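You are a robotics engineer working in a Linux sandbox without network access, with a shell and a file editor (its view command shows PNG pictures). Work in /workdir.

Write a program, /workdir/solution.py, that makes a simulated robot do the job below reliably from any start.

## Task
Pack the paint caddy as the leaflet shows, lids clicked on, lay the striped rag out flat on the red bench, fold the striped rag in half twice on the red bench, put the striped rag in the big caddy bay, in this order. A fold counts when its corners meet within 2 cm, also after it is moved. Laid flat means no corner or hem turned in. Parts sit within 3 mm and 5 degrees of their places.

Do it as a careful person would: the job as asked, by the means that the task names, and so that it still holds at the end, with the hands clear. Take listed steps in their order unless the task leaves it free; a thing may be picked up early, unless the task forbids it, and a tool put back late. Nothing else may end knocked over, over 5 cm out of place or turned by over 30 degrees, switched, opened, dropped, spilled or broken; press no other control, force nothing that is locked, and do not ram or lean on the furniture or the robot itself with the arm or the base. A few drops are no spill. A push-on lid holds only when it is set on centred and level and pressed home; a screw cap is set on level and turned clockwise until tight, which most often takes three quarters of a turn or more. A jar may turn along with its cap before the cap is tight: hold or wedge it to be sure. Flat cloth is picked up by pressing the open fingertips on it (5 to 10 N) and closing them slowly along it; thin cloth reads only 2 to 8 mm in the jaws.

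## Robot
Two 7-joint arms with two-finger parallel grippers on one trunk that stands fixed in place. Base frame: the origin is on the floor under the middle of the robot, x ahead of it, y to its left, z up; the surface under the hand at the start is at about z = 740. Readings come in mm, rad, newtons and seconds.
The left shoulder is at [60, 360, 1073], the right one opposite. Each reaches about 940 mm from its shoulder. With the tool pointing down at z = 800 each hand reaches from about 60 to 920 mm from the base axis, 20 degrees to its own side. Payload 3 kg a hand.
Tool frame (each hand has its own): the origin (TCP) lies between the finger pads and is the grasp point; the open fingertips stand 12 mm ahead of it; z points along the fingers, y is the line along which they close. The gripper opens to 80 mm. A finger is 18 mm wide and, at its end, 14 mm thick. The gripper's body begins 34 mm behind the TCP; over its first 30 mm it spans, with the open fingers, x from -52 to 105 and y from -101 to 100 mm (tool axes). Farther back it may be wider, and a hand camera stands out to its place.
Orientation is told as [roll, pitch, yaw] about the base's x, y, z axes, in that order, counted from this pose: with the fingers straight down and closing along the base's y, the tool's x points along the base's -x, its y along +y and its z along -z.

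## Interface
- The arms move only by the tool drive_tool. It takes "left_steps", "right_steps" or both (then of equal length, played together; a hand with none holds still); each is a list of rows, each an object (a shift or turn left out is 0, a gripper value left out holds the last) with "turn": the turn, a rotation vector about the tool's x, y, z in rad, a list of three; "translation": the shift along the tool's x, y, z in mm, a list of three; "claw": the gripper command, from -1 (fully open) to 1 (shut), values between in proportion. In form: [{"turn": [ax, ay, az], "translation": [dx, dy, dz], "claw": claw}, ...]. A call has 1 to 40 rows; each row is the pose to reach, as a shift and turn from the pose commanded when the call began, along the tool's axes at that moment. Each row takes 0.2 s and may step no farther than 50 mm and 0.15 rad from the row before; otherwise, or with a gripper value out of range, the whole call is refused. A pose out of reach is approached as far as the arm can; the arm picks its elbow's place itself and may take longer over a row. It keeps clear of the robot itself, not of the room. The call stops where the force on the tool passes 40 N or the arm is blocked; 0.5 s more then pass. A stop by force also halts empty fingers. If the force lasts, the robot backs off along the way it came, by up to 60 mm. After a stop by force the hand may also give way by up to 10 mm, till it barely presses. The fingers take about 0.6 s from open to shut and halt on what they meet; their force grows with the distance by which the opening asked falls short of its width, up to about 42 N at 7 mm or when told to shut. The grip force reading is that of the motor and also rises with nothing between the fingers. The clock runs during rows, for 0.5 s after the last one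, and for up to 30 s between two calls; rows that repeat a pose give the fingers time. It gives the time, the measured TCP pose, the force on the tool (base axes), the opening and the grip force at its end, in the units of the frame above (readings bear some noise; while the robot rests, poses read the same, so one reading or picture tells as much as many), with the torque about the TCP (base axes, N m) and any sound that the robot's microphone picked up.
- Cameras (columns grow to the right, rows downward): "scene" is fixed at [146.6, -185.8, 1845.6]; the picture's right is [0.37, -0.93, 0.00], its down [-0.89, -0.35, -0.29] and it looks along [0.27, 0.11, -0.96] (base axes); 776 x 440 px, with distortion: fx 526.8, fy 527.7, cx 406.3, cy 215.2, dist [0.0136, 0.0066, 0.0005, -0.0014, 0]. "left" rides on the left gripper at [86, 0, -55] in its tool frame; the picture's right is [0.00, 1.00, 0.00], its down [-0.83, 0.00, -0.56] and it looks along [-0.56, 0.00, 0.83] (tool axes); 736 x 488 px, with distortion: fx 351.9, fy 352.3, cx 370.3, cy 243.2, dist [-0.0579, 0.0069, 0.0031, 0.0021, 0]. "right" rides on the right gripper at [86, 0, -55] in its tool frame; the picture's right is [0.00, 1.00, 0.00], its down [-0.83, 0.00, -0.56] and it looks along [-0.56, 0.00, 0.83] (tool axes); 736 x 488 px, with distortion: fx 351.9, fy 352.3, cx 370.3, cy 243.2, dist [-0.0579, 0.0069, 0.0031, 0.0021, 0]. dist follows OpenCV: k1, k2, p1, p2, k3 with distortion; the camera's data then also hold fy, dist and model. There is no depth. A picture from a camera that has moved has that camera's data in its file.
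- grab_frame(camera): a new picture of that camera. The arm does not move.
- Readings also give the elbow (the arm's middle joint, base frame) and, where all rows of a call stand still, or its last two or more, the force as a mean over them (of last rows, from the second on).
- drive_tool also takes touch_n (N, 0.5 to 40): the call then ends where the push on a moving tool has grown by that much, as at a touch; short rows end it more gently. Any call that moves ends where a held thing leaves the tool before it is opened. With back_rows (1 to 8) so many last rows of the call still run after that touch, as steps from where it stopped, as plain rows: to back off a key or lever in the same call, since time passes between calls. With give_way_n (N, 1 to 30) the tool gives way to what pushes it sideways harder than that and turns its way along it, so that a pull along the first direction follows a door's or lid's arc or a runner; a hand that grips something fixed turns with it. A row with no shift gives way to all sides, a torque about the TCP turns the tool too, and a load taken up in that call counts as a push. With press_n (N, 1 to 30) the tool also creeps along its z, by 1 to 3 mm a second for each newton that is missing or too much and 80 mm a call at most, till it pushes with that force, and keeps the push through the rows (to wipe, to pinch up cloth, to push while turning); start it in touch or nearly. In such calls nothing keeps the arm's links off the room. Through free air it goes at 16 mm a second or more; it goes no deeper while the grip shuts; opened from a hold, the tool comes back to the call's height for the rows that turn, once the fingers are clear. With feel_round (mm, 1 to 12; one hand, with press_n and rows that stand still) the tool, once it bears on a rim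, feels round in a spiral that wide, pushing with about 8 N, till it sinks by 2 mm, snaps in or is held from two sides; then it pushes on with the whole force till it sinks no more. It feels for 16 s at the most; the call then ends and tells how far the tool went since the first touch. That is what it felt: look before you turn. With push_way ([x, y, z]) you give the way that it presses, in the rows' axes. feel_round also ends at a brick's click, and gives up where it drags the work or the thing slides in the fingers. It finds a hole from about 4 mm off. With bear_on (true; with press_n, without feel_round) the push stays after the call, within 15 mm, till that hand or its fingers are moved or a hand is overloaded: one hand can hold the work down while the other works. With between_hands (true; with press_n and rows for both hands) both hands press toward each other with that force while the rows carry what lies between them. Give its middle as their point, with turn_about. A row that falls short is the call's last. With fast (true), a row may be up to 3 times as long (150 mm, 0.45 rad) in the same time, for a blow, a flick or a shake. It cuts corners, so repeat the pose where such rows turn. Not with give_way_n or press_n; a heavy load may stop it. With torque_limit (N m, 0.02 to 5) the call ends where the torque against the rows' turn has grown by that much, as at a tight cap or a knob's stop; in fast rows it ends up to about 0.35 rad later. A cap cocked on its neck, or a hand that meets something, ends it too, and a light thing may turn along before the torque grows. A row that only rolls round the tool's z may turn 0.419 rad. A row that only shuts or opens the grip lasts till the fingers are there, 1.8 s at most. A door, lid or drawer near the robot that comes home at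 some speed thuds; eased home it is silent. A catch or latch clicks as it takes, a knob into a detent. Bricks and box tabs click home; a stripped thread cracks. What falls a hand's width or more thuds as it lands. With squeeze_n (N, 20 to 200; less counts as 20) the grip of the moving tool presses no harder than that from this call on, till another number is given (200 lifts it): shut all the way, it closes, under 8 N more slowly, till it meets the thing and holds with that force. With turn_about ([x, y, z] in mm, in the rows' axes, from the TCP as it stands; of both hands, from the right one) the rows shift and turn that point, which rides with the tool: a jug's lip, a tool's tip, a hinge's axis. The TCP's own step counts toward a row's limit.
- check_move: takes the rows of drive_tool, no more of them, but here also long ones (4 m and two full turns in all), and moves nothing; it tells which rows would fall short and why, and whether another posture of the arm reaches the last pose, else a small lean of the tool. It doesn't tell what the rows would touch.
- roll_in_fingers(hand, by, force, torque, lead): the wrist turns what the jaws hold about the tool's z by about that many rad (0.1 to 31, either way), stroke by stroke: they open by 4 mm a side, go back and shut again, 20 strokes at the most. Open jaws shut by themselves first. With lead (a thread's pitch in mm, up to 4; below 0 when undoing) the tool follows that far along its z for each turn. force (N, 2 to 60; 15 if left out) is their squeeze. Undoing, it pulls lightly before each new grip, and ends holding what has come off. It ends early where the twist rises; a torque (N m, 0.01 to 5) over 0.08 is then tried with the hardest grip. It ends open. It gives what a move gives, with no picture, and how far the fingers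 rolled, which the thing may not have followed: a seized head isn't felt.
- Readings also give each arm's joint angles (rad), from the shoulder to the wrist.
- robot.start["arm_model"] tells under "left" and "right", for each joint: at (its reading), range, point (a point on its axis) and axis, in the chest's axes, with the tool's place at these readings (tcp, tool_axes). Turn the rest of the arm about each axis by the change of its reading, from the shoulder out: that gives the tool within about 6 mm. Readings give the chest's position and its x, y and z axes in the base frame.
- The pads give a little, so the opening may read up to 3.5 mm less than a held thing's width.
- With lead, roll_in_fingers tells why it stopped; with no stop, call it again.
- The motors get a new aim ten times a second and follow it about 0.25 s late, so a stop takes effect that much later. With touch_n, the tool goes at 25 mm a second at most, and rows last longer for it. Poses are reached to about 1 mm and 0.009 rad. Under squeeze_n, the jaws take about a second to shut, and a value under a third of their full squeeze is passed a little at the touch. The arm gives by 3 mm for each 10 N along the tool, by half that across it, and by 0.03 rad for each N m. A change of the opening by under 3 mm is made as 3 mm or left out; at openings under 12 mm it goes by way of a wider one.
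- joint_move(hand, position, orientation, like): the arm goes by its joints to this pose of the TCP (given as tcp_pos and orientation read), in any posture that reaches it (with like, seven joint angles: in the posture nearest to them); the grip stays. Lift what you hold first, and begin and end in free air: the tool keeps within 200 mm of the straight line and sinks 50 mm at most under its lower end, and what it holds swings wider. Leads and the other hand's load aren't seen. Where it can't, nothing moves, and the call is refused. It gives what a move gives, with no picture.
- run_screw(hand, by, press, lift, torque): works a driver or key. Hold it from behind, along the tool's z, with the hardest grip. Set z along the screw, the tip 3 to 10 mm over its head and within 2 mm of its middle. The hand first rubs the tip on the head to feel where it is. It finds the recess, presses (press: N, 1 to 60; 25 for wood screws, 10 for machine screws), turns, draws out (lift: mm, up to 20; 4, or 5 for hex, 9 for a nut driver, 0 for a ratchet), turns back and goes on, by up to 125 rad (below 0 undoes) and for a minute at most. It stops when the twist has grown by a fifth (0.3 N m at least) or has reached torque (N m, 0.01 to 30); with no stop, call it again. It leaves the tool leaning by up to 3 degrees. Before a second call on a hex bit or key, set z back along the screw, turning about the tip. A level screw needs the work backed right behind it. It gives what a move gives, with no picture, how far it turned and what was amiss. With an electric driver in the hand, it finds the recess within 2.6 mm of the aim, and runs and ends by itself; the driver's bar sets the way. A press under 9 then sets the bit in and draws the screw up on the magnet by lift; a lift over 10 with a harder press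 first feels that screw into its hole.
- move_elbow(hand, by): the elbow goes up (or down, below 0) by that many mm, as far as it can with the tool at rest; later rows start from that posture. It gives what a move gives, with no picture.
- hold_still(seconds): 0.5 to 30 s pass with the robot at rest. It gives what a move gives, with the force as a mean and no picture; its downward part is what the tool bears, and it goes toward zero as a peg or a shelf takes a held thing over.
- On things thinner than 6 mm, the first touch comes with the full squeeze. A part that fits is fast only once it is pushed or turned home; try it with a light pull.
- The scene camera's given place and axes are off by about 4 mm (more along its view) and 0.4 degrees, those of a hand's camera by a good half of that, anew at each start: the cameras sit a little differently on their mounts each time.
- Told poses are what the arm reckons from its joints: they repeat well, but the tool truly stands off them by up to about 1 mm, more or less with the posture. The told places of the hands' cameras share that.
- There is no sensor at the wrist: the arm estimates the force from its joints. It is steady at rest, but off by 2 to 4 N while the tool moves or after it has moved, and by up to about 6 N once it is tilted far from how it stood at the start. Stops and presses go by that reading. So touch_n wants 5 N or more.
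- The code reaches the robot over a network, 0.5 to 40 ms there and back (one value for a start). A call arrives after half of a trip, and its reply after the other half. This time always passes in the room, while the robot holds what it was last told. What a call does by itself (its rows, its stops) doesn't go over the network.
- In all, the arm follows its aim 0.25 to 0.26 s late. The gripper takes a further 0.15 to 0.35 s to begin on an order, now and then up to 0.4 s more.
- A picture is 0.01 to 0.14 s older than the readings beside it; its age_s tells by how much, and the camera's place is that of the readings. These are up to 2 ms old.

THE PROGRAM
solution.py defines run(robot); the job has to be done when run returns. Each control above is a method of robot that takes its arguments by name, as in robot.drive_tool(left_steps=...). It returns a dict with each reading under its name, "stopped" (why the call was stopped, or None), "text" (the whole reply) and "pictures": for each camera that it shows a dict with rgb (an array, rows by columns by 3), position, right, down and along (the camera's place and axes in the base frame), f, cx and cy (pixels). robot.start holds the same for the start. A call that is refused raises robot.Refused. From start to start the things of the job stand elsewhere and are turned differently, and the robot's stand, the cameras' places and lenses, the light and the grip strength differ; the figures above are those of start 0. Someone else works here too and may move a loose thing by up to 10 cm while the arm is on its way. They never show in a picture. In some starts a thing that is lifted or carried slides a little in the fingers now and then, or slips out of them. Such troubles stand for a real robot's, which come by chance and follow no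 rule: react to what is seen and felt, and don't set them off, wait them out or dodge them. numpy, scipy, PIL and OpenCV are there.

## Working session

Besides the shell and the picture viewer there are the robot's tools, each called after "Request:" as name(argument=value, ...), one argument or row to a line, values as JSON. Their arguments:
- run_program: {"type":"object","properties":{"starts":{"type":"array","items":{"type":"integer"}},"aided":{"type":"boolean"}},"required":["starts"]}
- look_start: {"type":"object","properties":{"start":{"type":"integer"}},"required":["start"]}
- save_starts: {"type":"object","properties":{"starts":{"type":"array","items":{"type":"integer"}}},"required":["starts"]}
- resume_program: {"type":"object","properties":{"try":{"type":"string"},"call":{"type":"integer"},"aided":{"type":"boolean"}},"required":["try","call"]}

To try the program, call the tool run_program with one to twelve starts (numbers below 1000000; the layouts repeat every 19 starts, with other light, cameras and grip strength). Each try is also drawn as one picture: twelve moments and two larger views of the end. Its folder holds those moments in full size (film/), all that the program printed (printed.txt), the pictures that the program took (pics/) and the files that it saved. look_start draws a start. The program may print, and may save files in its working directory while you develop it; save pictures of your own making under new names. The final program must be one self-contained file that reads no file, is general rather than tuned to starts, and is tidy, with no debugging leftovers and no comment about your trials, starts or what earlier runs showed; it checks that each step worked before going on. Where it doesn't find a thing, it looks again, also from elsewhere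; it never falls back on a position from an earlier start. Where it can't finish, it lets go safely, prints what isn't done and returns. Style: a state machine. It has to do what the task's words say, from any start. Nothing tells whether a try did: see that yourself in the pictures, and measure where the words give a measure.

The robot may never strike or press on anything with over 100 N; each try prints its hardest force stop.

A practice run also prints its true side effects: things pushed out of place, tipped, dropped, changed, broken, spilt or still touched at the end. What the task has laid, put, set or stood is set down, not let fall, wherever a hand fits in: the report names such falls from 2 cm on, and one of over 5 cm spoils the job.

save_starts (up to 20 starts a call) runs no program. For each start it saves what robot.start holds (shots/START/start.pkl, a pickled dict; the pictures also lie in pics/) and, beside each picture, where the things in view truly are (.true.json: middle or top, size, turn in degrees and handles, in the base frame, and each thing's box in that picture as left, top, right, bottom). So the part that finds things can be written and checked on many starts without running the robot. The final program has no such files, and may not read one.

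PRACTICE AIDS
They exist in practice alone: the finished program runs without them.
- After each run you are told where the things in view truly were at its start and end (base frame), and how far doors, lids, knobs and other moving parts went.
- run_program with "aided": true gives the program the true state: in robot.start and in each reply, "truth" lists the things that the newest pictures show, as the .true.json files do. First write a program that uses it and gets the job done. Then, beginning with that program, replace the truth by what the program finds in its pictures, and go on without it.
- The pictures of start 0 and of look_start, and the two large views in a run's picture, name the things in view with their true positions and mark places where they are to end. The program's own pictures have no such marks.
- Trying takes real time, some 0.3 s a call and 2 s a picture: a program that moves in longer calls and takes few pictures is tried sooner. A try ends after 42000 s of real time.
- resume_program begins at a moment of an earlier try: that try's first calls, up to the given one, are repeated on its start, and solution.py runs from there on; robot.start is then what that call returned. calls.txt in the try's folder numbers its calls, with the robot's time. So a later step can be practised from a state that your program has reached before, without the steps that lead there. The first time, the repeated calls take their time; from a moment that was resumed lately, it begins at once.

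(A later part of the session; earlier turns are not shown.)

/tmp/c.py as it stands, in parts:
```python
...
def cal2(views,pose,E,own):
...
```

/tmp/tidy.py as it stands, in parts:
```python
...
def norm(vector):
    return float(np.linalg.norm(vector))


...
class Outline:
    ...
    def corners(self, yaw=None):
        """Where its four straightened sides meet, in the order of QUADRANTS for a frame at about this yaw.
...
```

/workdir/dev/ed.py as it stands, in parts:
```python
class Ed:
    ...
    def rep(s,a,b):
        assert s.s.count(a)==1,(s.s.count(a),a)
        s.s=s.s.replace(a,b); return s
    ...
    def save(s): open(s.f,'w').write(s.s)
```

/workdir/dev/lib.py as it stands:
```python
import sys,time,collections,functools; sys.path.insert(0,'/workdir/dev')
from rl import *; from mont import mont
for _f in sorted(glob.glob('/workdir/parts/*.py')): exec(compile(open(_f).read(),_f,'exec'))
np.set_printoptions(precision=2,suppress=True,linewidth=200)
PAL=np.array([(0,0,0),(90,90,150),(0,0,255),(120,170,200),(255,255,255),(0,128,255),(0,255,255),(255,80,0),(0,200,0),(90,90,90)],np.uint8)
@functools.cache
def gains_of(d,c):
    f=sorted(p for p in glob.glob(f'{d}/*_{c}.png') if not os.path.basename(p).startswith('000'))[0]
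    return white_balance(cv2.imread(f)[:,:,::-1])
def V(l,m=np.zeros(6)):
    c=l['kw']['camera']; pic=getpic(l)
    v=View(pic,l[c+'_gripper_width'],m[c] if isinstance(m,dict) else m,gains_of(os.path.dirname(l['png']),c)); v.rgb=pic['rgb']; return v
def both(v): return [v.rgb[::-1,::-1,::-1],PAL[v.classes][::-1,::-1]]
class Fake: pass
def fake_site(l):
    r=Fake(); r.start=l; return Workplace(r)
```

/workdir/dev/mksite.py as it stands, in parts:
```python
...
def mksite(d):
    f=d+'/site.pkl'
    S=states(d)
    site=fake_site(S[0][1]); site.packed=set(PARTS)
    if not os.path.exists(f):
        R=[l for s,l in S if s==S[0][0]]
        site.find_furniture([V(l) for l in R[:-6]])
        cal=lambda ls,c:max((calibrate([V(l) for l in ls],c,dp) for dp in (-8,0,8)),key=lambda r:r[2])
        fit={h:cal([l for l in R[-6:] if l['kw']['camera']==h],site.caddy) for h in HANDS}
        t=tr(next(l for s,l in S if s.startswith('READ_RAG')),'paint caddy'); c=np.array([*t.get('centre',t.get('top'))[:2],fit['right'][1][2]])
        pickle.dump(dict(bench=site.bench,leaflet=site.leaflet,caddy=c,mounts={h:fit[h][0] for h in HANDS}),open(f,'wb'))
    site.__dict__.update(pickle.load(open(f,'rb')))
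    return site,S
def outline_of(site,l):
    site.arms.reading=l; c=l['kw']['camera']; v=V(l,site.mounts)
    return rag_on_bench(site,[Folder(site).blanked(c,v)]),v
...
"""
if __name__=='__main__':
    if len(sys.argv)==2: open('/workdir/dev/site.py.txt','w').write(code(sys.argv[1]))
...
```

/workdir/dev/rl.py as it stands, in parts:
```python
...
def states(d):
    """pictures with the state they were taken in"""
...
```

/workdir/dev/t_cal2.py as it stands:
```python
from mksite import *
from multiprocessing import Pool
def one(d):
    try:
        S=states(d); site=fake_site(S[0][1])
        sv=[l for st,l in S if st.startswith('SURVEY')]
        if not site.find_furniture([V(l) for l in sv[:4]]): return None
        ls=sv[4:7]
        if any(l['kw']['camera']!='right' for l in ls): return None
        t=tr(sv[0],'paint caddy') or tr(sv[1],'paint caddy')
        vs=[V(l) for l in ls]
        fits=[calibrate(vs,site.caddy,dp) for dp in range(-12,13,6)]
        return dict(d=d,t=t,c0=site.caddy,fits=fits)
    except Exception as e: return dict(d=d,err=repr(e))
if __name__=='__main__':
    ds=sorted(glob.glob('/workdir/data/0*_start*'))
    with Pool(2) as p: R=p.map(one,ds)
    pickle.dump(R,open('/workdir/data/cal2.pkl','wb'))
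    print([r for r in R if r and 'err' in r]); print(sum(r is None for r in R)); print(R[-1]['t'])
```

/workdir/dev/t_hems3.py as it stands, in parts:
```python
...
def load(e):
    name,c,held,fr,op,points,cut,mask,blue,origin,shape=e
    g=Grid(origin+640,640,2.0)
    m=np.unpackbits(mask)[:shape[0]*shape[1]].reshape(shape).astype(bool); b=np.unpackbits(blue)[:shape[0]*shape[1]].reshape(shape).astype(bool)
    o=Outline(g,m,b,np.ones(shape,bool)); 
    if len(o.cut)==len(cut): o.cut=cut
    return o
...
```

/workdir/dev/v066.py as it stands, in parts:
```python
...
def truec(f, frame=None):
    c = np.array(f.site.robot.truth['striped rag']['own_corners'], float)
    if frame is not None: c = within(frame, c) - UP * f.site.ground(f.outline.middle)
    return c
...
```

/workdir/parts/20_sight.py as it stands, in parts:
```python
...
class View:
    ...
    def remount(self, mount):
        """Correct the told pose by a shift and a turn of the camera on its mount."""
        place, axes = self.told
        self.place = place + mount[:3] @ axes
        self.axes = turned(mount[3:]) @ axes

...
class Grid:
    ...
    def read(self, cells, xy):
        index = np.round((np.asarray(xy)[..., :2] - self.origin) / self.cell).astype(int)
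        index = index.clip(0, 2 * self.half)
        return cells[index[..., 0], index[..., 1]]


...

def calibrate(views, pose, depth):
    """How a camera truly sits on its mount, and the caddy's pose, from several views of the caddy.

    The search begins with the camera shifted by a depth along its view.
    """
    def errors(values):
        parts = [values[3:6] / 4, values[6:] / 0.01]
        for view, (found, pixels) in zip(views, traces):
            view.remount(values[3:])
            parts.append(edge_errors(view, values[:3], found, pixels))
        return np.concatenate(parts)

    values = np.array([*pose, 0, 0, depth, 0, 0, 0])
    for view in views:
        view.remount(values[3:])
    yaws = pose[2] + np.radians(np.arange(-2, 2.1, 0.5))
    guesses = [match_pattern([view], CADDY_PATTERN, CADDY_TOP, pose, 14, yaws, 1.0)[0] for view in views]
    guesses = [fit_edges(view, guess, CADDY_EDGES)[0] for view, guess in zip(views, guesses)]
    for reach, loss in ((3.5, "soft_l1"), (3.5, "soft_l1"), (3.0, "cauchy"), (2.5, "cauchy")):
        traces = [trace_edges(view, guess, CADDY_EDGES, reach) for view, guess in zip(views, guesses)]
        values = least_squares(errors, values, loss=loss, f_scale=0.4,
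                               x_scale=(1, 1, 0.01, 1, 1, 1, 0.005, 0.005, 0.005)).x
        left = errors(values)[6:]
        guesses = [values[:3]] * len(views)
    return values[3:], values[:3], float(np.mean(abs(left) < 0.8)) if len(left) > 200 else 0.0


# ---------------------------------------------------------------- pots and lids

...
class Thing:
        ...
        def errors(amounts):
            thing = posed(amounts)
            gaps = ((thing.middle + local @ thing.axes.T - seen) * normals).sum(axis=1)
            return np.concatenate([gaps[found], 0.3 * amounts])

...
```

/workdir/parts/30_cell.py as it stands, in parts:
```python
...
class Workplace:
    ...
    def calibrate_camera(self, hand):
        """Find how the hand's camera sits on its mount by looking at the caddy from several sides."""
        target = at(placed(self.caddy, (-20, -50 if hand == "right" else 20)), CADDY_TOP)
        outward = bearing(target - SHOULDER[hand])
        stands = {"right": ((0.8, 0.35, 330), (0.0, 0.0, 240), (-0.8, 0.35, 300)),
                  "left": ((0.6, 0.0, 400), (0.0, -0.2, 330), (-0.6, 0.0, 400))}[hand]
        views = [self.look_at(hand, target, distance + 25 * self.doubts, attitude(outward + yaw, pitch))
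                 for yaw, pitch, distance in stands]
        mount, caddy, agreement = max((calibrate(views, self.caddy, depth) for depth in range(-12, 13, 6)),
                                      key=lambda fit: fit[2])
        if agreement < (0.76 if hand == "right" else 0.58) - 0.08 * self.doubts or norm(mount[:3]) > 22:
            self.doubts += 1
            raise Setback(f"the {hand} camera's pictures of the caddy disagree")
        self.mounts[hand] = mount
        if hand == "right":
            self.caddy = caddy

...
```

```bash
cd /workdir/dev; cat > t_cal3.py <<'E'
import pickle,numpy as np
np.set_printoptions(precision=1,suppress=True,linewidth=200)
R=pickle.load(open('/workdir/data/cal2.pkl','rb'))
rows=[]
for r in R:
    t=r['t']; true=np.array([*t['centre'][:2],np.radians(t['yaw']+90)])
    m,c,a=max(r['fits'],key=lambda f:f[2])
    e=(c-true)*(1,1,1e3); rows.append([*e,*m[:3],*m[3:]*1e3,a*100,(r['c0'][2]-true[2])*1e3])
    if abs(e[2])>4.5 or np.hypot(*e[:2])>2 or a<.85:
        print(r['d'][-12:],t['yaw'],e,m[:3],m[3:]*1e3,round(a,3),'c0',(r['c0']-true)*(1,1,1e3))
        for m,c,a in r['fits']: print('      ',(c-true)*(1,1,1e3),m[:3],m[3:]*1e3,round(a,3))
rows=np.array(rows); print(rows.mean(0),rows.std(0),abs(rows).max(0),sep='\n'); print(set(r['t']['yaw'] for r in R))
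E
python3 t_cal3.py
```

```text
034_start117 -90.0 [-0.4  0.2  8.1] [-1.5  1.7  2.2] [ 0.4 -4.5  5.3] 0.914 c0 [-3.  0.  0.]
       [-4.4  4.7 43.6] [-1.5 -3.6 -9.2] [ 14.3 -15.1  41.8] 0.64
       [-0.4  0.2  8.5] [-1.6  1.8  2.2] [ 0.4 -4.7  5.7] 0.91
       [-0.4  0.2  8. ] [-1.5  1.8  2.2] [ 0.3 -4.5  5.2] 0.907
       [-0.4  0.2  8.1] [-1.5  1.7  2.2] [ 0.4 -4.5  5.3] 0.914
       [-0.8  0.4 16.2] [-1.3  1.8  2.5] [ 0.2 -3.9 12.9] 0.875
034_start119 -90.0 [0.2 0.3 4.8] [-1.   1.4 -1.8] [ 2.1 -5.6  3.3] 0.933 c0 [-2. -1.  0.]
       [ 0.1 -2.2 -3.5] [-2.5  7.5 -8.7] [-18.3   0.3   1. ] 0.629
       [0.3 0.3 3.3] [-0.9  1.4 -1.8] [ 1.9 -5.3  1.8] 0.928
       [0.3 0.3 3.5] [-1.   1.4 -1.8] [ 1.9 -5.5  2. ] 0.928
       [0.2 0.3 4.8] [-1.   1.4 -1.8] [ 2.1 -5.6  3.3] 0.933
       [ 3.9 -1.1  0.6] [-2.1  4.1  9.2] [-7.7 -8.  -1.8] 0.65
034_start122 -90.0 [0.4 0.2 5.1] [3.4 1.1 1.4] [-0.1 -4.8  1.7] 0.947 c0 [-1. -4.  0.]
       [ 0.6  0.4 17.9] [ 3.4  0.7 -9.5] [ 0.4 -1.  15.5] 0.696
       [0.4 0.2 5.1] [3.4 1.1 1.4] [-0.1 -4.8  1.7] 0.947
       [0.4 0.2 5.7] [3.3 1.1 1.4] [-0.1 -4.9  2.3] 0.94
       [0.4 0.2 5.9] [3.3 1.1 1.4] [ 0.  -5.   2.5] 0.941
       [0.4 0.2 5.8] [3.3 1.1 1.4] [-0.2 -4.9  2.4] 0.931
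034_start130 -90.0 [-0.2  1.2  8.2] [-0.6 -0.4  6.7] [ 2.4 -3.7  7. ] 0.945 c0 [0.  0.  8.7]
       [-0.   4.8 65.5] [-3.1  2.8 -8.1] [ -9.4 -18.4  63.7] 0.685
       [-1.2  3.4 34.4] [-1.5 -2.1 -3.4] [  6.4 -10.7  31.9] 0.619
       [-0.2  1.2  8.3] [-0.6 -0.4  6.7] [ 2.3 -3.7  7.1] 0.945
       [-0.2  1.2  8.2] [-0.6 -0.4  6.7] [ 2.4 -3.7  7. ] 0.945
       [-0.2  1.2  8.1] [-0.5 -0.4  6.7] [ 2.3 -3.7  6.9] 0.943
041_start135 -90.0 [-0.3  0.2  6. ] [-0.8 -1.4  2.8] [ 0.4 -9.3  6.1] 0.914 c0 [ 0. -3.  0.]
       [  2.5  -4.2 -38. ] [ 0.8 -1.9 -9.4] [ -0.4  15.  -34.1] 0.725
       [-0.7  0.3 10.4] [-1.4 -2.1  2.7] [  2.4 -11.3   9.5] 0.891
       [-0.4  0.2  6.3] [-0.8 -1.4  2.8] [ 0.3 -9.3  6.3] 0.909
       [-0.3  0.2  6. ] [-0.8 -1.4  2.8] [ 0.4 -9.3  6.1] 0.914
       [-1.2  0.5 20.5] [-1.2 -1.6  2.9] [  0.6 -11.   20.6] 0.912
041_start137 -90.0 [ 0.6  0.3 -4.8] [-0.5  1.3  1.4] [ 0.6 -1.5  0.6] 0.977 c0 [-1.   0.  -8.7]
       [-1.8  4.8 30.4] [-1.3 -0.4 -7.7] [  4.2 -17.3  32.4] 0.644
       [ 0.6  0.3 -4.8] [-0.5  1.3  1.4] [ 0.6 -1.5  0.6] 0.977
       [ 0.6  0.3 -4.8] [-0.5  1.3  1.4] [ 0.6 -1.6  0.5] 0.976
       [ 0.6  0.3 -4.8] [-0.5  1.3  1.4] [ 0.6 -1.5  0.6] 0.974
       [ 4.3 -0.9 -6.2] [-1.7  3.6 12.3] [-8.  -4.6 -2.1] 0.618
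041_start145 -90.0 [ 0.8  0.1 -9.1] [ 4.2 -2.7 -2.2] [-3.7  1.1 -1.4] 0.899 c0 [ 3.  -3.  -8.7]
       [ 1.6 -0.2 -5.9] [  4.7  -4.4 -12.2] [2.6 7.6 4.7] 0.615
       [ 0.8  0.1 -9.1] [ 4.2 -2.7 -2.2] [-3.7  1.1 -1.4] 0.899
       [ 0.8  0.1 -9.1] [ 4.2 -2.7 -2.2] [-3.8  1.2 -1.4] 0.895
       [ 0.8  0.1 -8.8] [ 4.2 -2.7 -2.2] [-3.9  1.1 -1.1] 0.892
       [  4.9  -1.2 -28.9] [ 6.  -2.   6.8] [ -5.5   8.2 -20.5] 0.631
041_start146 -90.0 [-0.1  1.   5.9] [-0.2 -0.   0. ] [-2.   0.6  2.9] 0.912 c0 [1. 2. 0.]
       [ 0.3  1.  13. ] [  0.4  -0.5 -11.1] [-1.6  6.5 12. ] 0.671
       [-0.1  1.   5.9] [-0.2 -0.   0. ] [-2.   0.6  2.9] 0.912
       [-0.1  1.   6.1] [-0.3 -0.   0. ] [-2.1  0.4  3.1] 0.902
       [-0.1  1.   5.6] [-0.3 -0.   0. ] [-2.1  0.6  2.7] 0.905
       [ 0.7  1.2 14.1] [1.7 3.6 4. ] [-14.8   7.8  14.6] 0.707
042_start157 -90.0 [-1.   1.2 -6.8] [-1. -0. -3.] [-0.8  4.  -4.7] 0.96 c0 [-2.  5.  0.]
       [ -0.6   1.1 -13.9] [-0.8  0.  -3.1] [ -0.9   4.8 -12.1] 0.939
       [-1.   1.2 -6.6] [-1.1 -0.1 -3. ] [-0.8  3.9 -4.5] 0.957
       [-1.   1.2 -6.5] [-1.1 -0.  -3. ] [-0.8  3.9 -4.6] 0.959
       [-1.   1.2 -6.8] [-1. -0. -3.] [-0.8  4.  -4.7] 0.96
       [  3.4  -0.3 -23. ] [-2.1  3.1  7.8] [-11.3   2.1 -22.4] 0.678
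042_start158 -90.0 [ 0.1 -0.1  4.9] [-0.8 -0.2  1.2] [-0.4  0.4  1.8] 0.96 c0 [1. 1. 0.]
       [  4.6  -2.1 -28.6] [  1.7  -1.5 -10.4] [  1.7  17.5 -29.3] 0.688
       [ 0.1 -0.1  4.9] [-0.8 -0.2  1.2] [-0.4  0.4  1.8] 0.96
       [ 0.1 -0.1  4.7] [-0.7 -0.2  1.2] [-0.6  0.6  1.6] 0.957
       [ 0.1 -0.1  4.9] [-0.7 -0.2  1.2] [-0.6  0.6  1.8] 0.956
       [-0.7  0.8 31.8] [-0.5  1.5  3.1] [-6.4  0.5 30.5] 0.758
042_start160 -90.0 [  1.4  -0.2 -14.2] [ 0.9 -0.5  1.5] [ 1.8  1.2 -9.1] 0.927 c0 [-1.  -1.  -8.7]
       [  8.2  -3.5 -72.6] [  3.9  -0.3 -11.8] [ -0.4  21.8 -66.1] 0.704
       [  1.4  -0.2 -14.2] [ 0.9 -0.6  1.5] [ 2.   1.2 -9. ] 0.925
       [  1.4  -0.2 -14.4] [ 0.9 -0.6  1.5] [ 2.   1.2 -9.2] 0.925
       [  1.4  -0.3 -14.3] [ 1.  -0.6  1.5] [ 2.   1.3 -9.1] 0.926
       [  1.4  -0.2 -14.2] [ 0.9 -0.5  1.5] [ 1.8  1.2 -9.1] 0.927
042_start162 -90.0 [-0.9  0.   5.2] [ 1.2  2.4 -2.3] [ 4.1 -0.1 -0.7] 0.97 c0 [-4.   0.   8.7]
       [-0.9  0.   5.1] [ 1.2  2.4 -2.3] [ 4.  -0.2 -0.9] 0.966
       [-0.9  0.   5.2] [ 1.2  2.4 -2.3] [ 4.1 -0.1 -0.7] 0.97
       [-0.9  0.1  5.3] [ 1.2  2.4 -2.3] [ 4.1 -0.3 -0.7] 0.968
       [-1.5  0.3 16.8] [ 0.8  2.1 -2.2] [ 4.6 -1.9 10.7] 0.957
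       [ 2.1 -0.2 35.7] [ 0.   4.4 11. ] [-3.6 -3.2 30.2] 0.671
042_start163 -90.0 [0.4 0.3 6.7] [-2.5  2.5 -4.5] [-3.6 -4.7  1. ] 0.96 c0 [1. 2. 0.]
       [0.4 0.3 6.6] [-2.4  2.5 -4.5] [-3.7 -4.5  1. ] 0.959
       [0.4 0.3 6.7] [-2.5  2.5 -4.5] [-3.6 -4.7  1. ] 0.96
       [0.4 0.3 6.5] [-2.5  2.5 -4.5] [-3.6 -4.7  0.8] 0.953
       [-0.6  1.2 34.3] [-1.6  2.  -2.8] [-2.4 -3.  30.8] 0.811
       [ 3.9  0.1 35.6] [-3.6  2.5  8.9] [-4.  -8.5 30.4] 0.657
042_start169 -90.0 [1.6 0.9 7.6] [-1.   2.9 -0.1] [ 0.2 -2.7  4.5] 0.942 c0 [-2.  1.  0.]
       [ 0.5  2.6 30.4] [ -1.    1.  -11.4] [ 6.1 -3.7 26.3] 0.612
       [1.6 0.9 7.6] [-1.   2.9 -0.1] [ 0.2 -2.7  4.5] 0.942
       [1.6 0.9 7.3] [-1.   2.9 -0. ] [ 0.2 -2.7  4.2] 0.939
       [1.6 0.9 7.4] [-0.9  2.9 -0. ] [ 0.1 -2.6  4.3] 0.929
       [  6.3  -0.7 -10.7] [-2.   6.6 11. ] [-12.6  -4.2 -15.8] 0.684
059_start180 -90.0 [ 1.3  0.6 -8.3] [0.9 0.2 4. ] [ 6.9 -1.9 -3.8] 0.976 c0 [-3.  -2.  -8.7]
       [-1.5  4.8  4.2] [ 1.3 -1.7 -8.7] [ 11.1 -13.3   6. ] 0.638
       [  1.7   0.4 -16.2] [1.1 0.5 3.9] [  6.2  -1.3 -11.9] 0.947
       [ 1.3  0.6 -8.3] [0.9 0.2 4. ] [ 6.9 -1.9 -3.8] 0.976
       [ 1.3  0.6 -8.4] [0.9 0.2 4. ] [ 7.  -1.9 -3.8] 0.976
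       [ 1.3  0.6 -8.5] [1.  0.3 4. ] [ 6.8 -1.9 -3.9] 0.974
061_start191 -90.0 [ -0.4   0.5 -11.5] [ 4.1  0.5 -1.7] [-0.1 -0.8 -9.3] 0.928 c0 [-2. -2.  0.]
       [  1.3  -2.1 -35.1] [ 4.8  2.3 -9.4] [ -5.6  12.8 -30.3] 0.627
       [ -0.4   0.5 -11. ] [ 4.1  0.6 -1.7] [-0.1 -0.8 -9. ] 0.927
       [ -0.4   0.5 -11.2] [ 4.1  0.6 -1.7] [-0.1 -0.8 -9.1] 0.927
       [ -0.4   0.5 -11.5] [ 4.1  0.5 -1.7] [-0.1 -0.8 -9.3] 0.928
       [  4.3  -1.2 -28.7] [2.9 4.  9.5] [-11.4  -2.9 -27.4] 0.647
061_start193 -90.0 [-1.1  1.3 -7.3] [-0.9 -0.  -4.1] [-0.   7.6 -3.5] 0.876 c0 [-1.  6.  0.]
       [-1.1  1.2 -8.3] [-1.3  0.  -4.3] [-0.2  6.4 -5.3] 0.833
       [-1.1  1.3 -7.3] [-0.9 -0.  -4.1] [-0.   7.6 -3.5] 0.876
       [-1.1  1.2 -8. ] [-0.9  0.  -4.1] [-0.1  7.6 -4.1] 0.867
       [-1.6  1.6  5. ] [-0.6 -0.3 -3.4] [0.7 8.3 9.2] 0.815
       [ 3.3  0.1 -1.8] [-1.8  0.7  9.1] [-1.5  6.   1.5] 0.635
061_start194 -90.0 [ 0.6  0.3 -0.5] [0.3 0.7 2.4] [-0.2 -1.   3. ] 0.844 c0 [0. 0. 0.]
       [  6.1  -2.5 -39.5] [ 2.2  0.5 -9.9] [  2.8  17.3 -33.3] 0.642
       [ 0.7  0.3 -3.2] [-0.   0.8  2.1] [-0.3 -2.2 -0.3] 0.831
       [ 0.6  0.3 -0.5] [0.3 0.7 2.4] [-0.2 -1.   3. ] 0.844
       [ 0.6  0.3 -0.5] [0.3 0.7 2.3] [-0. -1.  3.] 0.841
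       [1.6 1.2 4.8] [4.6 2.8 6.2] [-6.9 11.7 13.2] 0.634
061_start196 -90.0 [ 0.3 -0.3 11.1] [-4.1  1.9 -6.2] [-2.8 -4.1  7.5] 0.87 c0 [1.  3.  8.7]
       [ 0.3 -0.3 11.1] [-4.1  1.9 -6.2] [-2.8 -4.1  7.5] 0.87
       [ 0.2 -0.3 11.4] [-4.2  1.9 -6.2] [-3.  -4.2  7.8] 0.868
       [ 0.2 -0.3 11.9] [-4.3  1.9 -6.2] [-2.8 -4.4  8.2] 0.853
       [ 4.7 -1.5 -3.6] [-5.1  1.8  4.4] [-4.  -6.6 -9.2] 0.637
       [   6.6  -10.1 -131.4] [ 2.5 -2.6  9.7] [   3.2   44.7 -126.1] 0.64
061_start198 -90.0 [-1.7  0.8 17.1] [-2.6  1.   1.4] [-1.4 -4.5 17.3] 0.927 c0 [-2.  3.  0.]
       [  3.6  -1.8 -22. ] [ -0.4   0.2 -10.5] [ -0.9  13.5 -20.5] 0.674
       [-1.   0.5  3.4] [-2.2  1.2  1.4] [-1.9 -2.8  3.2] 0.908
       [-1.   0.5  2.9] [-2.1  1.2  1.4] [-1.9 -2.6  2.9] 0.92
       [-1.7  0.8 17.1] [-2.6  1.   1.4] [-1.4 -4.5 17.3] 0.927
       [-1.   0.5  3.2] [-2.1  1.2  1.4] [-1.9 -2.7  3.1] 0.917
061_start207 -90.0 [-1.2  1.1 12. ] [-1.3  1.4 -2.2] [ 3.7 -9.  12.6] 0.976 c0 [-5.  1.  0.]
       [-0.9 -2.8 -6.3] [-4.5  0.5 -8.5] [ 1.7 -6.  -5.1] 0.631
       [-1.2  1.1 12.1] [-1.3  1.4 -2.2] [ 3.7 -9.  12.7] 0.975
       [-1.2  1.1 12. ] [-1.3  1.4 -2.2] [ 3.7 -9.  12.6] 0.976
       [-1.6  1.5 22.4] [-0.9  0.8 -1.6] [ 5.7 -7.9 24.1] 0.939
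       [ 1.8  0.1 15.3] [-2.4  5.1  8.5] [ -9.9 -11.3  15.4] 0.672
062_start219 -90.0 [ 0.5 -0.1 -6.8] [ 1.4  1.  -0.6] [ 0.8  1.2 -8.3] 0.958 c0 [-1. -1.  0.]
       [-0.1  2.8 19.5] [  1.9   0.  -11.1] [ 3.7 -3.6 17. ] 0.672
       [ 0.5 -0.1 -6.9] [ 1.4  1.  -0.5] [ 0.8  1.2 -8.4] 0.952
       [ 0.5 -0.1 -6.8] [ 1.4  1.  -0.6] [ 0.8  1.2 -8.3] 0.958
       [ 0.4 -0.1 -5.1] [ 1.3  1.  -0.5] [ 0.8  0.9 -6.6] 0.947
       [  4.4  -1.2 -23.1] [2.1 2.  8.4] [ -2.9   4.4 -24.5] 0.66
062_start223 -90.0 [ 1.5  0.6 -7.7] [ 3.  -1.7  2.8] [-0.5  3.4 -4.9] 0.918 c0 [ 1. -1.  0.]
       [ -0.5   4.6 -14.7] [  4.   -3.5 -11.4] [  3.1  -6.9 -14.7] 0.663
       [  2.6  -0.4 -37.8] [ 2.8 -1.2  1.3] [ -0.9   3.7 -38.6] 0.829
       [ 1.5  0.6 -7.7] [ 3.  -1.7  2.8] [-0.4  3.5 -4.9] 0.916
       [ 1.5  0.6 -7.7] [ 3.  -1.7  2.8] [-0.5  3.4 -4.9] 0.918
       [ 1.5  0.5 -8.2] [ 3.  -1.6  2.9] [-0.5  3.5 -5.5] 0.897
062_start224 -90.0 [0.4 0.6 7.7] [-1.1  1.  -3.3] [-3.  -2.   1.4] 0.908 c0 [1.  1.  8.7]
       [0.3 0.6 7.6] [-1.4  0.7 -3.4] [-2.2 -3.2  0.6] 0.887
       [0.4 0.6 7.7] [-1.1  1.  -3.3] [-3.  -2.   1.4] 0.908
       [0.4 0.6 7.7] [-1.1  1.  -3.3] [-3.1 -2.   1.5] 0.906
       [ 0.2  0.7 11.8] [-1.2  1.  -3.2] [-3.1 -2.4  5.7] 0.905
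       [ 3.7  0.4 44.6] [-3.5 -0.4 10.2] [ 1.  -9.5 39. ] 0.646
063_start231 -90.0 [-1.   1.6  9.8] [-0.8  1.5 -3.2] [ 0.9 -5.6  4.9] 0.901 c0 [-2.  1.  0.]
       [-0.9  1.5  6.5] [-1.3  1.  -3.3] [ 2.6 -6.6  1. ] 0.882
       [-1.   1.6  9.9] [-0.9  1.5 -3.2] [ 1.  -5.7  4.9] 0.893
       [-1.   1.6  9.8] [-0.8  1.5 -3.2] [ 0.9 -5.6  4.9] 0.901
       [-1.5  1.9 19.5] [-0.7  0.6 -2.5] [ 3.5 -5.4 15.9] 0.859
       [ 2.6  0.9 32.5] [-1.4  1.2 10.3] [ 1.8 -6.1 28.8] 0.681
066_start257 -90.0 [-1.5  0.2 18.6] [-2.9 -3.1  0.6] [ 1.5 -7.3 21.5] 0.939 c0 [2. 0. 0.]
       [-1.4  1.1 19.6] [ -1.7  -4.1 -11. ] [ 4.4 -2.8 22. ] 0.692
       [-0.5 -0.1  0.2] [-2.1 -2.6  0.4] [ 0.3 -4.5  3.1] 0.923
       [-0.5 -0.1  0.6] [-2.1 -2.6  0.4] [ 0.4 -4.5  3.5] 0.93
       [-1.5  0.2 18.6] [-2.9 -3.1  0.6] [ 1.5 -7.3 21.5] 0.939
       [-2.   0.8 34.7] [-2.5 -2.5  1.7] [-0.7 -6.6 38.6] 0.805
066_start263 -90.0 [ 1.3  0.8 -3.7] [ 1.4 -0.9 -2.2] [ 5.5  4.9 -1.8] 0.838 c0 [-2.  2.  0.]
       [ 1.5  0.7 -9.6] [ 1.4 -0.8 -2.5] [ 5.2  4.8 -8.3] 0.817
       [ 1.3  0.8 -3.7] [ 1.4 -0.9 -2.2] [ 5.5  4.9 -1.8] 0.838
       [ 1.3  0.7 -4.4] [ 1.4 -0.9 -2.2] [ 5.5  5.1 -2.3] 0.836
       [0.9 0.9 2.3] [ 1.7 -1.2 -1.9] [6.3 5.9 4.9] 0.825
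       [ 4.9 -0.7 -8.9] [1.3 1.5 8.4] [-1.9  6.4 -6.8] 0.663
066_start264 -90.0 [-0.3  0.8  6.3] [-0.4 -1.   5. ] [-0.7 -1.2  6.7] 0.889 c0 [1. 1. 0.]
       [-7.7  1.9 28. ] [-1.5  1.7 -9.4] [-8.9 -4.7 28.5] 0.734
       [-2.   2.9 46.1] [-0.7 -0.5 -8.5] [-2.2 -4.1 47.2] 0.691
       [-0.2  0.7  5. ] [-0.3 -0.9  5. ] [-0.8 -1.   5.2] 0.886
       [-0.2  0.8  4.9] [-0.3 -0.9  5. ] [-0.8 -1.   5.2] 0.883
       [-0.3  0.8  6.3] [-0.4 -1.   5. ] [-0.7 -1.2  6.7] 0.889
[ 0.1  0.3  0.9 -0.3  0.4 -0.4  0.3 -2.   0.2 93.3  0.5]
[0.7 0.6 5.1 1.6 1.4 2.7 2.3 3.3 4.9 3.2 3.9]
[ 1.9  1.7 18.6  4.2  3.7  6.7  6.9  9.3 21.5 98.5  8.7]
{-90.0}
```

```bash
cd /workdir/dev; cat > t_cal4.py <<'E'
from mksite import *
from multiprocessing import Pool
import inspect
src=open('/workdir/parts/20_sight.py').read()
src=src[src.index('def calibrate('):src.index('# ---------------------------------------------------------------- pots and lids')]
VAR={}
for name,k in (('r100',100),('r400',400)):
    s=src.replace('parts = [values[3:6] / 4, values[6:] / 0.01]',f'parts = [values[3:6] / 4, values[6:8] / 0.01, np.full({k}, values[8] / 0.04)]').replace('errors(values)[6:]',f'errors(values)[{k}+5:]').replace('def calibrate(',f'def cal_{name}(')
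    exec(s); VAR[name]=eval('cal_'+name)
R0={r['d']:r for r in pickle.load(open('/workdir/data/cal2.pkl','rb'))}
def one(d):
    S=states(d); sv=[l for st,l in S if st.startswith('SURVEY')]
    vs=[V(l) for l in sv[4:7]]; r=R0[d]
    out={n:[f(vs,r['c0'],dp) for dp in (-6,0,6)] for n,f in VAR.items()}
    out['base']=r['fits']
    return dict(d=d,t=r['t'],out=out)
if __name__=='__main__':
    with Pool(2) as p: R=p.map(one,sorted(R0))
    pickle.dump(R,open('/workdir/data/cal4.pkl','wb'))
    for n in R[0]['out']:
        rows=[]
        for r in R:
            t=r['t']; true=np.array([*t['centre'][:2],0])
            m,c,a=max(r['out'][n],key=lambda f:f[2]); rows.append([*(c-true)*(1,1,1e3),*m[:3],*m[3:]*1e3,a*100])
        rows=np.array(rows); print(n,rows.mean(0),rows.std(0),abs(rows).max(0),rows[:,-1].min(),sep='\n')
E
OMP_NUM_THREADS=1 OPENBLAS_NUM_THREADS=1 timeout 560 python3 t_cal4.py
```

```text
r100
[ 0.1   0.34  0.55 -0.25  0.45 -0.41  0.31 -1.97 -0.13 93.22]
[0.7  0.57 3.84 1.61 1.42 2.73 2.32 3.24 3.05 3.09]
[ 1.9   1.75 12.15  4.2   3.69  6.71  6.83  8.93 10.62 98.77]
85.77441077441077
r400
[ 0.1   0.34  0.6  -0.25  0.44 -0.41  0.33 -1.98 -0.09 93.13]
[0.69 0.57 3.14 1.59 1.42 2.72 2.32 3.17 1.63 3.16]
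[ 1.89  1.76  8.55  4.18  3.63  6.74  6.86  9.11  4.81 98.77]
85.53191489361703
base
[ 0.08  0.35  0.93 -0.26  0.43 -0.41  0.33 -2.    0.24 93.28]
[0.73 0.57 5.11 1.65 1.43 2.73 2.31 3.34 4.92 3.18]
[ 1.91  1.72 18.65  4.22  3.7   6.69  6.93  9.27 21.48 98.5 ]
83.77230246389125
```

```bash
cd /workdir/dev; cat > t_cal5.py <<'E'
from mksite import *
from multiprocessing import Pool
src=open('/workdir/parts/20_sight.py').read()
src=src[src.index('def calibrate('):src.index('# ---------------------------------------------------------------- pots and lids')]
k=400
s=src.replace('parts = [values[3:6] / 4, values[6:] / 0.01]',f'parts = [values[3:6] / 4, values[6:8] / 0.01, np.full({k}, values[8] / 0.02)]').replace('errors(values)[6:]',f'errors(values)[{k}+5:]').replace('def calibrate(','def cal0(')
exec(s)
def one(d):
  try:
    site,S=mksite(d)
    first=next(l['n'] for st,l in S if not st.startswith(('SURVEY','RECOVER')))
    sv=[l for st,l in S if st.startswith('SURVEY') and l['n']<first]
    vs=[V(l) for l in sv[-3:]]
    out={}
    for n,f in (('old',calibrate),('new',cal0)):
        m,c,a=max((f(vs,site.caddy,dp) for dp in range(-12,13,6)),key=lambda r:r[2])
        site.mounts['left']=m; prev=''; E=[]
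        for st,l in S:
            if st.startswith('READ_RAG') and prev.startswith('SMOOTH') and len(E)<3 and l['kw']['camera']=='left':
                try:
                    o,v=outline_of(site,l)
                    c_=np.array(tr(l,'striped rag')['corners']); k=o.corners()
                    e=np.array([k[np.linalg.norm(k-p[:2],axis=1).argmin()]-p[:2] for p in c_])
                    if abs(e).max()<14 and not o.cut.any():
                        r=c_[:,:2]-c_[:,:2].mean(0); em=e-e.mean(0)
                        E.append([*e.mean(0),1e3*(r[:,0]*em[:,1]-r[:,1]*em[:,0]).sum()/(r*r).sum(),1e3*(r*em).sum()/(r*r).sum()])
                except Setback: pass
            prev=st
        out[n]=dict(m=m,a=a,E=E)
    return d,out
  except Exception as e: return d,repr(e)
if __name__=='__main__':
    ds=sorted(glob.glob('/workdir/data/06[1236]_start*'))
    with Pool(2) as p: R=p.map(one,ds)
    print([r for r in R if isinstance(r[1],str)]); R=[r for r in R if not isinstance(r[1],str)]
    pickle.dump(R,open('/workdir/data/cal5.pkl','wb'))
    for n in ('old','new'):
        M=np.array([[*o[n]['m'][:3],*o[n]['m'][3:]*1e3,o[n]['a']*100] for d,o in R]); E=np.array([np.mean(o[n]['E'],0) for d,o in R if o[n]['E']])
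        print(n,'mount',M.mean(0),M.std(0),'min agr',np.sort(M[:,-1])[:6]); print('   err',len(E),E.mean(0),E.std(0),abs(E).max(0))
E
OMP_NUM_THREADS=1 OPENBLAS_NUM_THREADS=1 timeout 560 python3 t_cal5.py
```

```text
[('/workdir/data/066_start259', 'StopIteration()')]
old mount [ 0.43  0.45 -0.44  0.52 -0.81  0.86 75.06] [2.13 1.56 2.81 3.08 4.5  4.7  6.49] min agr [61.11 62.   62.9  64.47 64.84 64.97]
/workdir/dev/t_cal5.py:39: RuntimeWarning: Mean of empty slice.
  print(n,'mount',M.mean(0),M.std(0),'min agr',np.sort(M[:,-1])[:6]); print('   err',len(E),E.mean(0),E.std(0),abs(E).max(0))
numpy/_core/_methods.py:144: RuntimeWarning: invalid value encountered in scalar divide
  ret = ret.dtype.type(ret / rcount)
numpy/_core/_methods.py:222: RuntimeWarning: Degrees of freedom <= 0 for slice
  ret = _var(a, axis=axis, dtype=dtype, out=out, ddof=ddof,
numpy/_core/_methods.py:180: RuntimeWarning: invalid value encountered in divide
  arrmean = um.true_divide(arrmean, div, out=arrmean,
numpy/_core/_methods.py:214: RuntimeWarning: invalid value encountered in scalar divide
  ret = ret.dtype.type(ret / rcount)
Traceback (most recent call last):
  File "/workdir/dev/t_cal5.py", line 39, in <module>
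    print(n,'mount',M.mean(0),M.std(0),'min agr',np.sort(M[:,-1])[:6]); print('   err',len(E),E.mean(0),E.std(0),abs(E).max(0))
                                                                                                                 ~~~~~~~~~~^^^
ValueError: zero-size array to reduction operation maximum which has no identity
```

```bash
cd /workdir/dev; python3 - <<'E'
from mksite import *
R=pickle.load(open('/workdir/data/cal5.pkl','rb'))
for n in ('old','new'):
    M=np.array([[*o[n]['m'][:3],*o[n]['m'][3:]*1e3,o[n]['a']*100] for d,o in R]); print(n,M.mean(0),M.std(0),abs(M).max(0),np.sort(M[:,-1])[:6])
site,S=mksite('/workdir/data/066_start256')
print([(s[:14],l['kw']['camera']) for s,l in S if not s.startswith(('PICK','SEAT','FIT','SURVEY'))][:40])
E
```

```text
old [ 0.43  0.45 -0.44  0.52 -0.81  0.86 75.06] [2.13 1.56 2.81 3.08 4.5  4.7  6.49] [ 9.46  3.61  5.61  8.18 14.27 17.23 86.94] [61.11 62.   62.9  64.47 64.84 64.97]
new [ 0.63  0.4  -0.39  0.65 -0.21  0.17 74.55] [1.61 1.57 2.8  3.2  3.14 0.5  6.62] [ 5.64  3.11  5.9   8.62  6.74  1.66 85.96] [60.03 60.93 61.89 62.75 64.38 65.  ]
[("SET_DOWN ('pot", 'right'), ("SET_DOWN ('pot", 'left'), ("SET_DOWN ('pot", 'right'), ("SET_DOWN ('pot", 'left'), ("SET_DOWN ('lid", 'right'), ("SET_DOWN ('lid", 'left'), ("SET_DOWN ('lid", 'right'), ("SET_DOWN ('lid", 'left'), ("LAY_BRUSH ('br", 'right'), ("TRIM_BRUSH ('b", 'right'), ("TRIM_BRUSH ('b", 'right'), ("CHECK_CADDY ('", 'right'), ('READ_RAG  318', 'left'), ('READ_RAG  318', 'right'), ('READ_RAG  318', 'left'), ('READ_RAG  360', 'right'), ('READ_RAG  360', 'left'), ('READ_RAG  360', 'right'), ('READ_RAG  360', 'left'), ('HANG_RAG  370', 'right'), ('READ_RAG  667', 'left'), ('READ_RAG  879', 'left'), ('READ_RAG  1095', 'right'), ('READ_RAG  1095', 'left'), ('READ_RAG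  1095', 'right'), ('READ_RAG  1095', 'left'), ('READ_RAG  1095', 'left'), ('READ_RAG  1095', 'left'), ('HANG_RAG  1116', 'right'), ('READ_RAG  1331', 'left'), ('READ_RAG  1489', 'left'), ('READ_RAG  1489', 'left'), ('READ_RAG  1533', 'left'), ('READ_RAG  1685', 'left'), ('READ_RAG  1685', 'left'), ('READ_RAG  1743', 'left'), ('READ_RAG  1743', 'left'), ('FOLD_ONCE  174', 'left'), ('FOLD_ONCE  174', 'right'), ('READ_RAG  1869', 'left')]
```

```bash
cd /workdir; cat dev/ed.py; cp parts/20_sight.py dev/20_sight_066.py.txt; cp parts/40_pack.py dev/40_pack_066.py.txt; cp parts/50_rag.py dev/50_rag_066.py.txt
cat > /tmp/p67a.py <<'E'
import sys; sys.path.insert(0,'/workdir/dev')
from ed import Ed
e=Ed('parts/20_sight.py')
e.rep('''    The search begins with the camera shifted by a depth along its view.
    """''','''    The search begins with the camera shifted by a depth along its view. Its roll about that view is left
    as told, since it looks just like a turn of the caddy.
    """''')
e.rep('''            view.remount(values[3:])
            parts.append(''','''            view.remount(np.append(values[3:], 0))
            parts.append(''')
e.rep('''    values = np.array([*pose, 0, 0, depth, 0, 0, 0])
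    for view in views:
        view.remount(values[3:])''','''    values = np.array([*pose, 0, 0, depth, 0, 0])
    for view in views:
        view.remount(np.append(values[3:], 0))''')
e.rep('''        values = least_squares(errors, values, loss=loss, f_scale=0.4,
                               x_scale=(1, 1, 0.01, 1, 1, 1, 0.005, 0.005, 0.005)).x
        left = errors(values)[6:]''','''        values = least_squares(errors, values, loss=loss, f_scale=0.4, x_scale=(1, 1, 0.01, 1, 1, 1, 0.005, 0.005)).x
        left = errors(values)[5:]''')
e.rep('''    return values[3:], values[:3], float''','''    return np.append(values[3:], 0), values[:3], float''')
e.save()
e=Ed('parts/30_cell.py'); e.rep('0.76 if hand == "right" else 0.58','0.76 if hand == "right" else 0.56'); e.save()
E
python3 /tmp/p67a.py; cd dev; cp ../data/cal2.pkl ../data/cal2_old.pkl; OMP_NUM_THREADS=1 OPENBLAS_NUM_THREADS=1 timeout 560 python3 t_cal2.py; python3 t_cal3.py | grep -v '^  '
```

```text
class Ed:
    def __init__(s,f): s.f='/workdir/'+f; s.s=open(s.f).read()
    def rep(s,a,b):
        assert s.s.count(a)==1,(s.s.count(a),a)
        s.s=s.s.replace(a,b); return s
    def cut(s,a,b,new):
        i=s.s.index(a); j=s.s.index(b,i) if b else len(s.s); s.s=s.s[:i]+new+s.s[j:]; return s
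    def save(s): open(s.f,'w').write(s.s)
[]
0
{'name': 'paint caddy', 'centre': [565.0, -300.0, 758.0], 'size': [334.0, 284.0, 36.0], 'yaw': -90.0, 'tilt': 0, 'foot_top_z': [740.0, 776.0]}
034_start127 -90.0 [0.1 0.8 4.5] [ 0.9 -0.8  0.3] [-3.4 -0.6  0. ] 0.918 c0 [2. 0. 0.]
041_start137 -90.0 [ 0.6  0.3 -5.3] [-0.4  1.4  1.4] [ 0.6 -1.5  0. ] 0.978 c0 [-1.   0.  -8.7]
041_start139 -90.0 [ 1.3  0.1 -5.8] [-2.8 -3.3  2.8] [0.4 3.5 0. ] 0.924 c0 [4. 5. 0.]
041_start143 -90.0 [0.9 0.2 5.2] [-0.3  0.6  1.9] [ 1.9 -4.1  0. ] 0.95 c0 [ 0. -2.  0.]
041_start145 -90.0 [ 0.7  0.2 -7.7] [ 4.2 -2.7 -2.2] [-3.8  0.9  0. ] 0.899 c0 [ 3.  -3.  -8.7]
042_start153 -90.0 [1.2 0.2 5. ] [-0.5  2.6  1.5] [-3.2 -7.1  0. ] 0.91 c0 [ 0. -3.  0.]
042_start160 -90.0 [ 1.  -0.  -5.4] [ 0.8 -0.6  1.5] [2.  0.4 0. ] 0.923 c0 [-1.  -1.  -8.7]
042_start162 -90.0 [-0.9  0.1  6.1] [ 1.1  2.4 -2.3] [ 4.1 -0.4  0. ] 0.971 c0 [-4.   0.   8.7]
042_start163 -90.0 [0.4 0.3 5.5] [-2.4  2.5 -4.5] [-3.7 -4.3  0. ] 0.96 c0 [1. 2. 0.]
042_start167 -90.0 [-1.   1.1  7.6] [-0.3 -1.3  2.6] [-0.3 -2.3  0. ] 0.929 c0 [1.  1.  8.7]
042_start169 -90.0 [1.8 0.9 2.7] [-0.6  2.8  0. ] [ 0.4 -1.4  0. ] 0.936 c0 [-2.  1.  0.]
061_start200 -90.0 [0.4 0.3 7.6] [-1.4  1.2  0.3] [ 2.6 -3.6  0. ] 0.906 c0 [-1.   0.   8.7]
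061_start202 -90.0 [0.3 0.1 6.3] [-1.7  0.5 -1.1] [-0.6 -4.4  0. ] 0.962 c0 [1.  2.  8.7]
062_start224 -90.0 [0.5 0.6 6. ] [-0.9  1.  -3.2] [-3.  -1.5  0. ] 0.91 c0 [1.  1.  8.7]
063_start231 -90.0 [-0.8  1.5  4.8] [-0.7  1.3 -3.1] [ 1.4 -4.6  0. ] 0.922 c0 [-2.  1.  0.]
063_start239 -90.0 [ 0.5 -0.4  5.2] [-1.5 -0.1  0.1] [ 0.2 -3.1  0. ] 0.953 c0 [2.  0.  8.7]
066_start270 -90.0 [ 1.2  0.5 -4.6] [ 1.  -0.5 -3.2] [-2.3  0.2  0. ] 0.953 c0 [ 2.   1.  -8.7]
[ 0.1  0.3  0.7 -0.2  0.4 -0.4  0.3 -2.   0.  93.   0.5]
[0.7 0.6 3.2 1.6 1.4 2.7 2.3 3.1 0.  3.  3.9]
[ 1.9  1.8  7.7  4.2  3.6  6.8  6.7  8.4  0.  98.1  8.7]
{-90.0}
```

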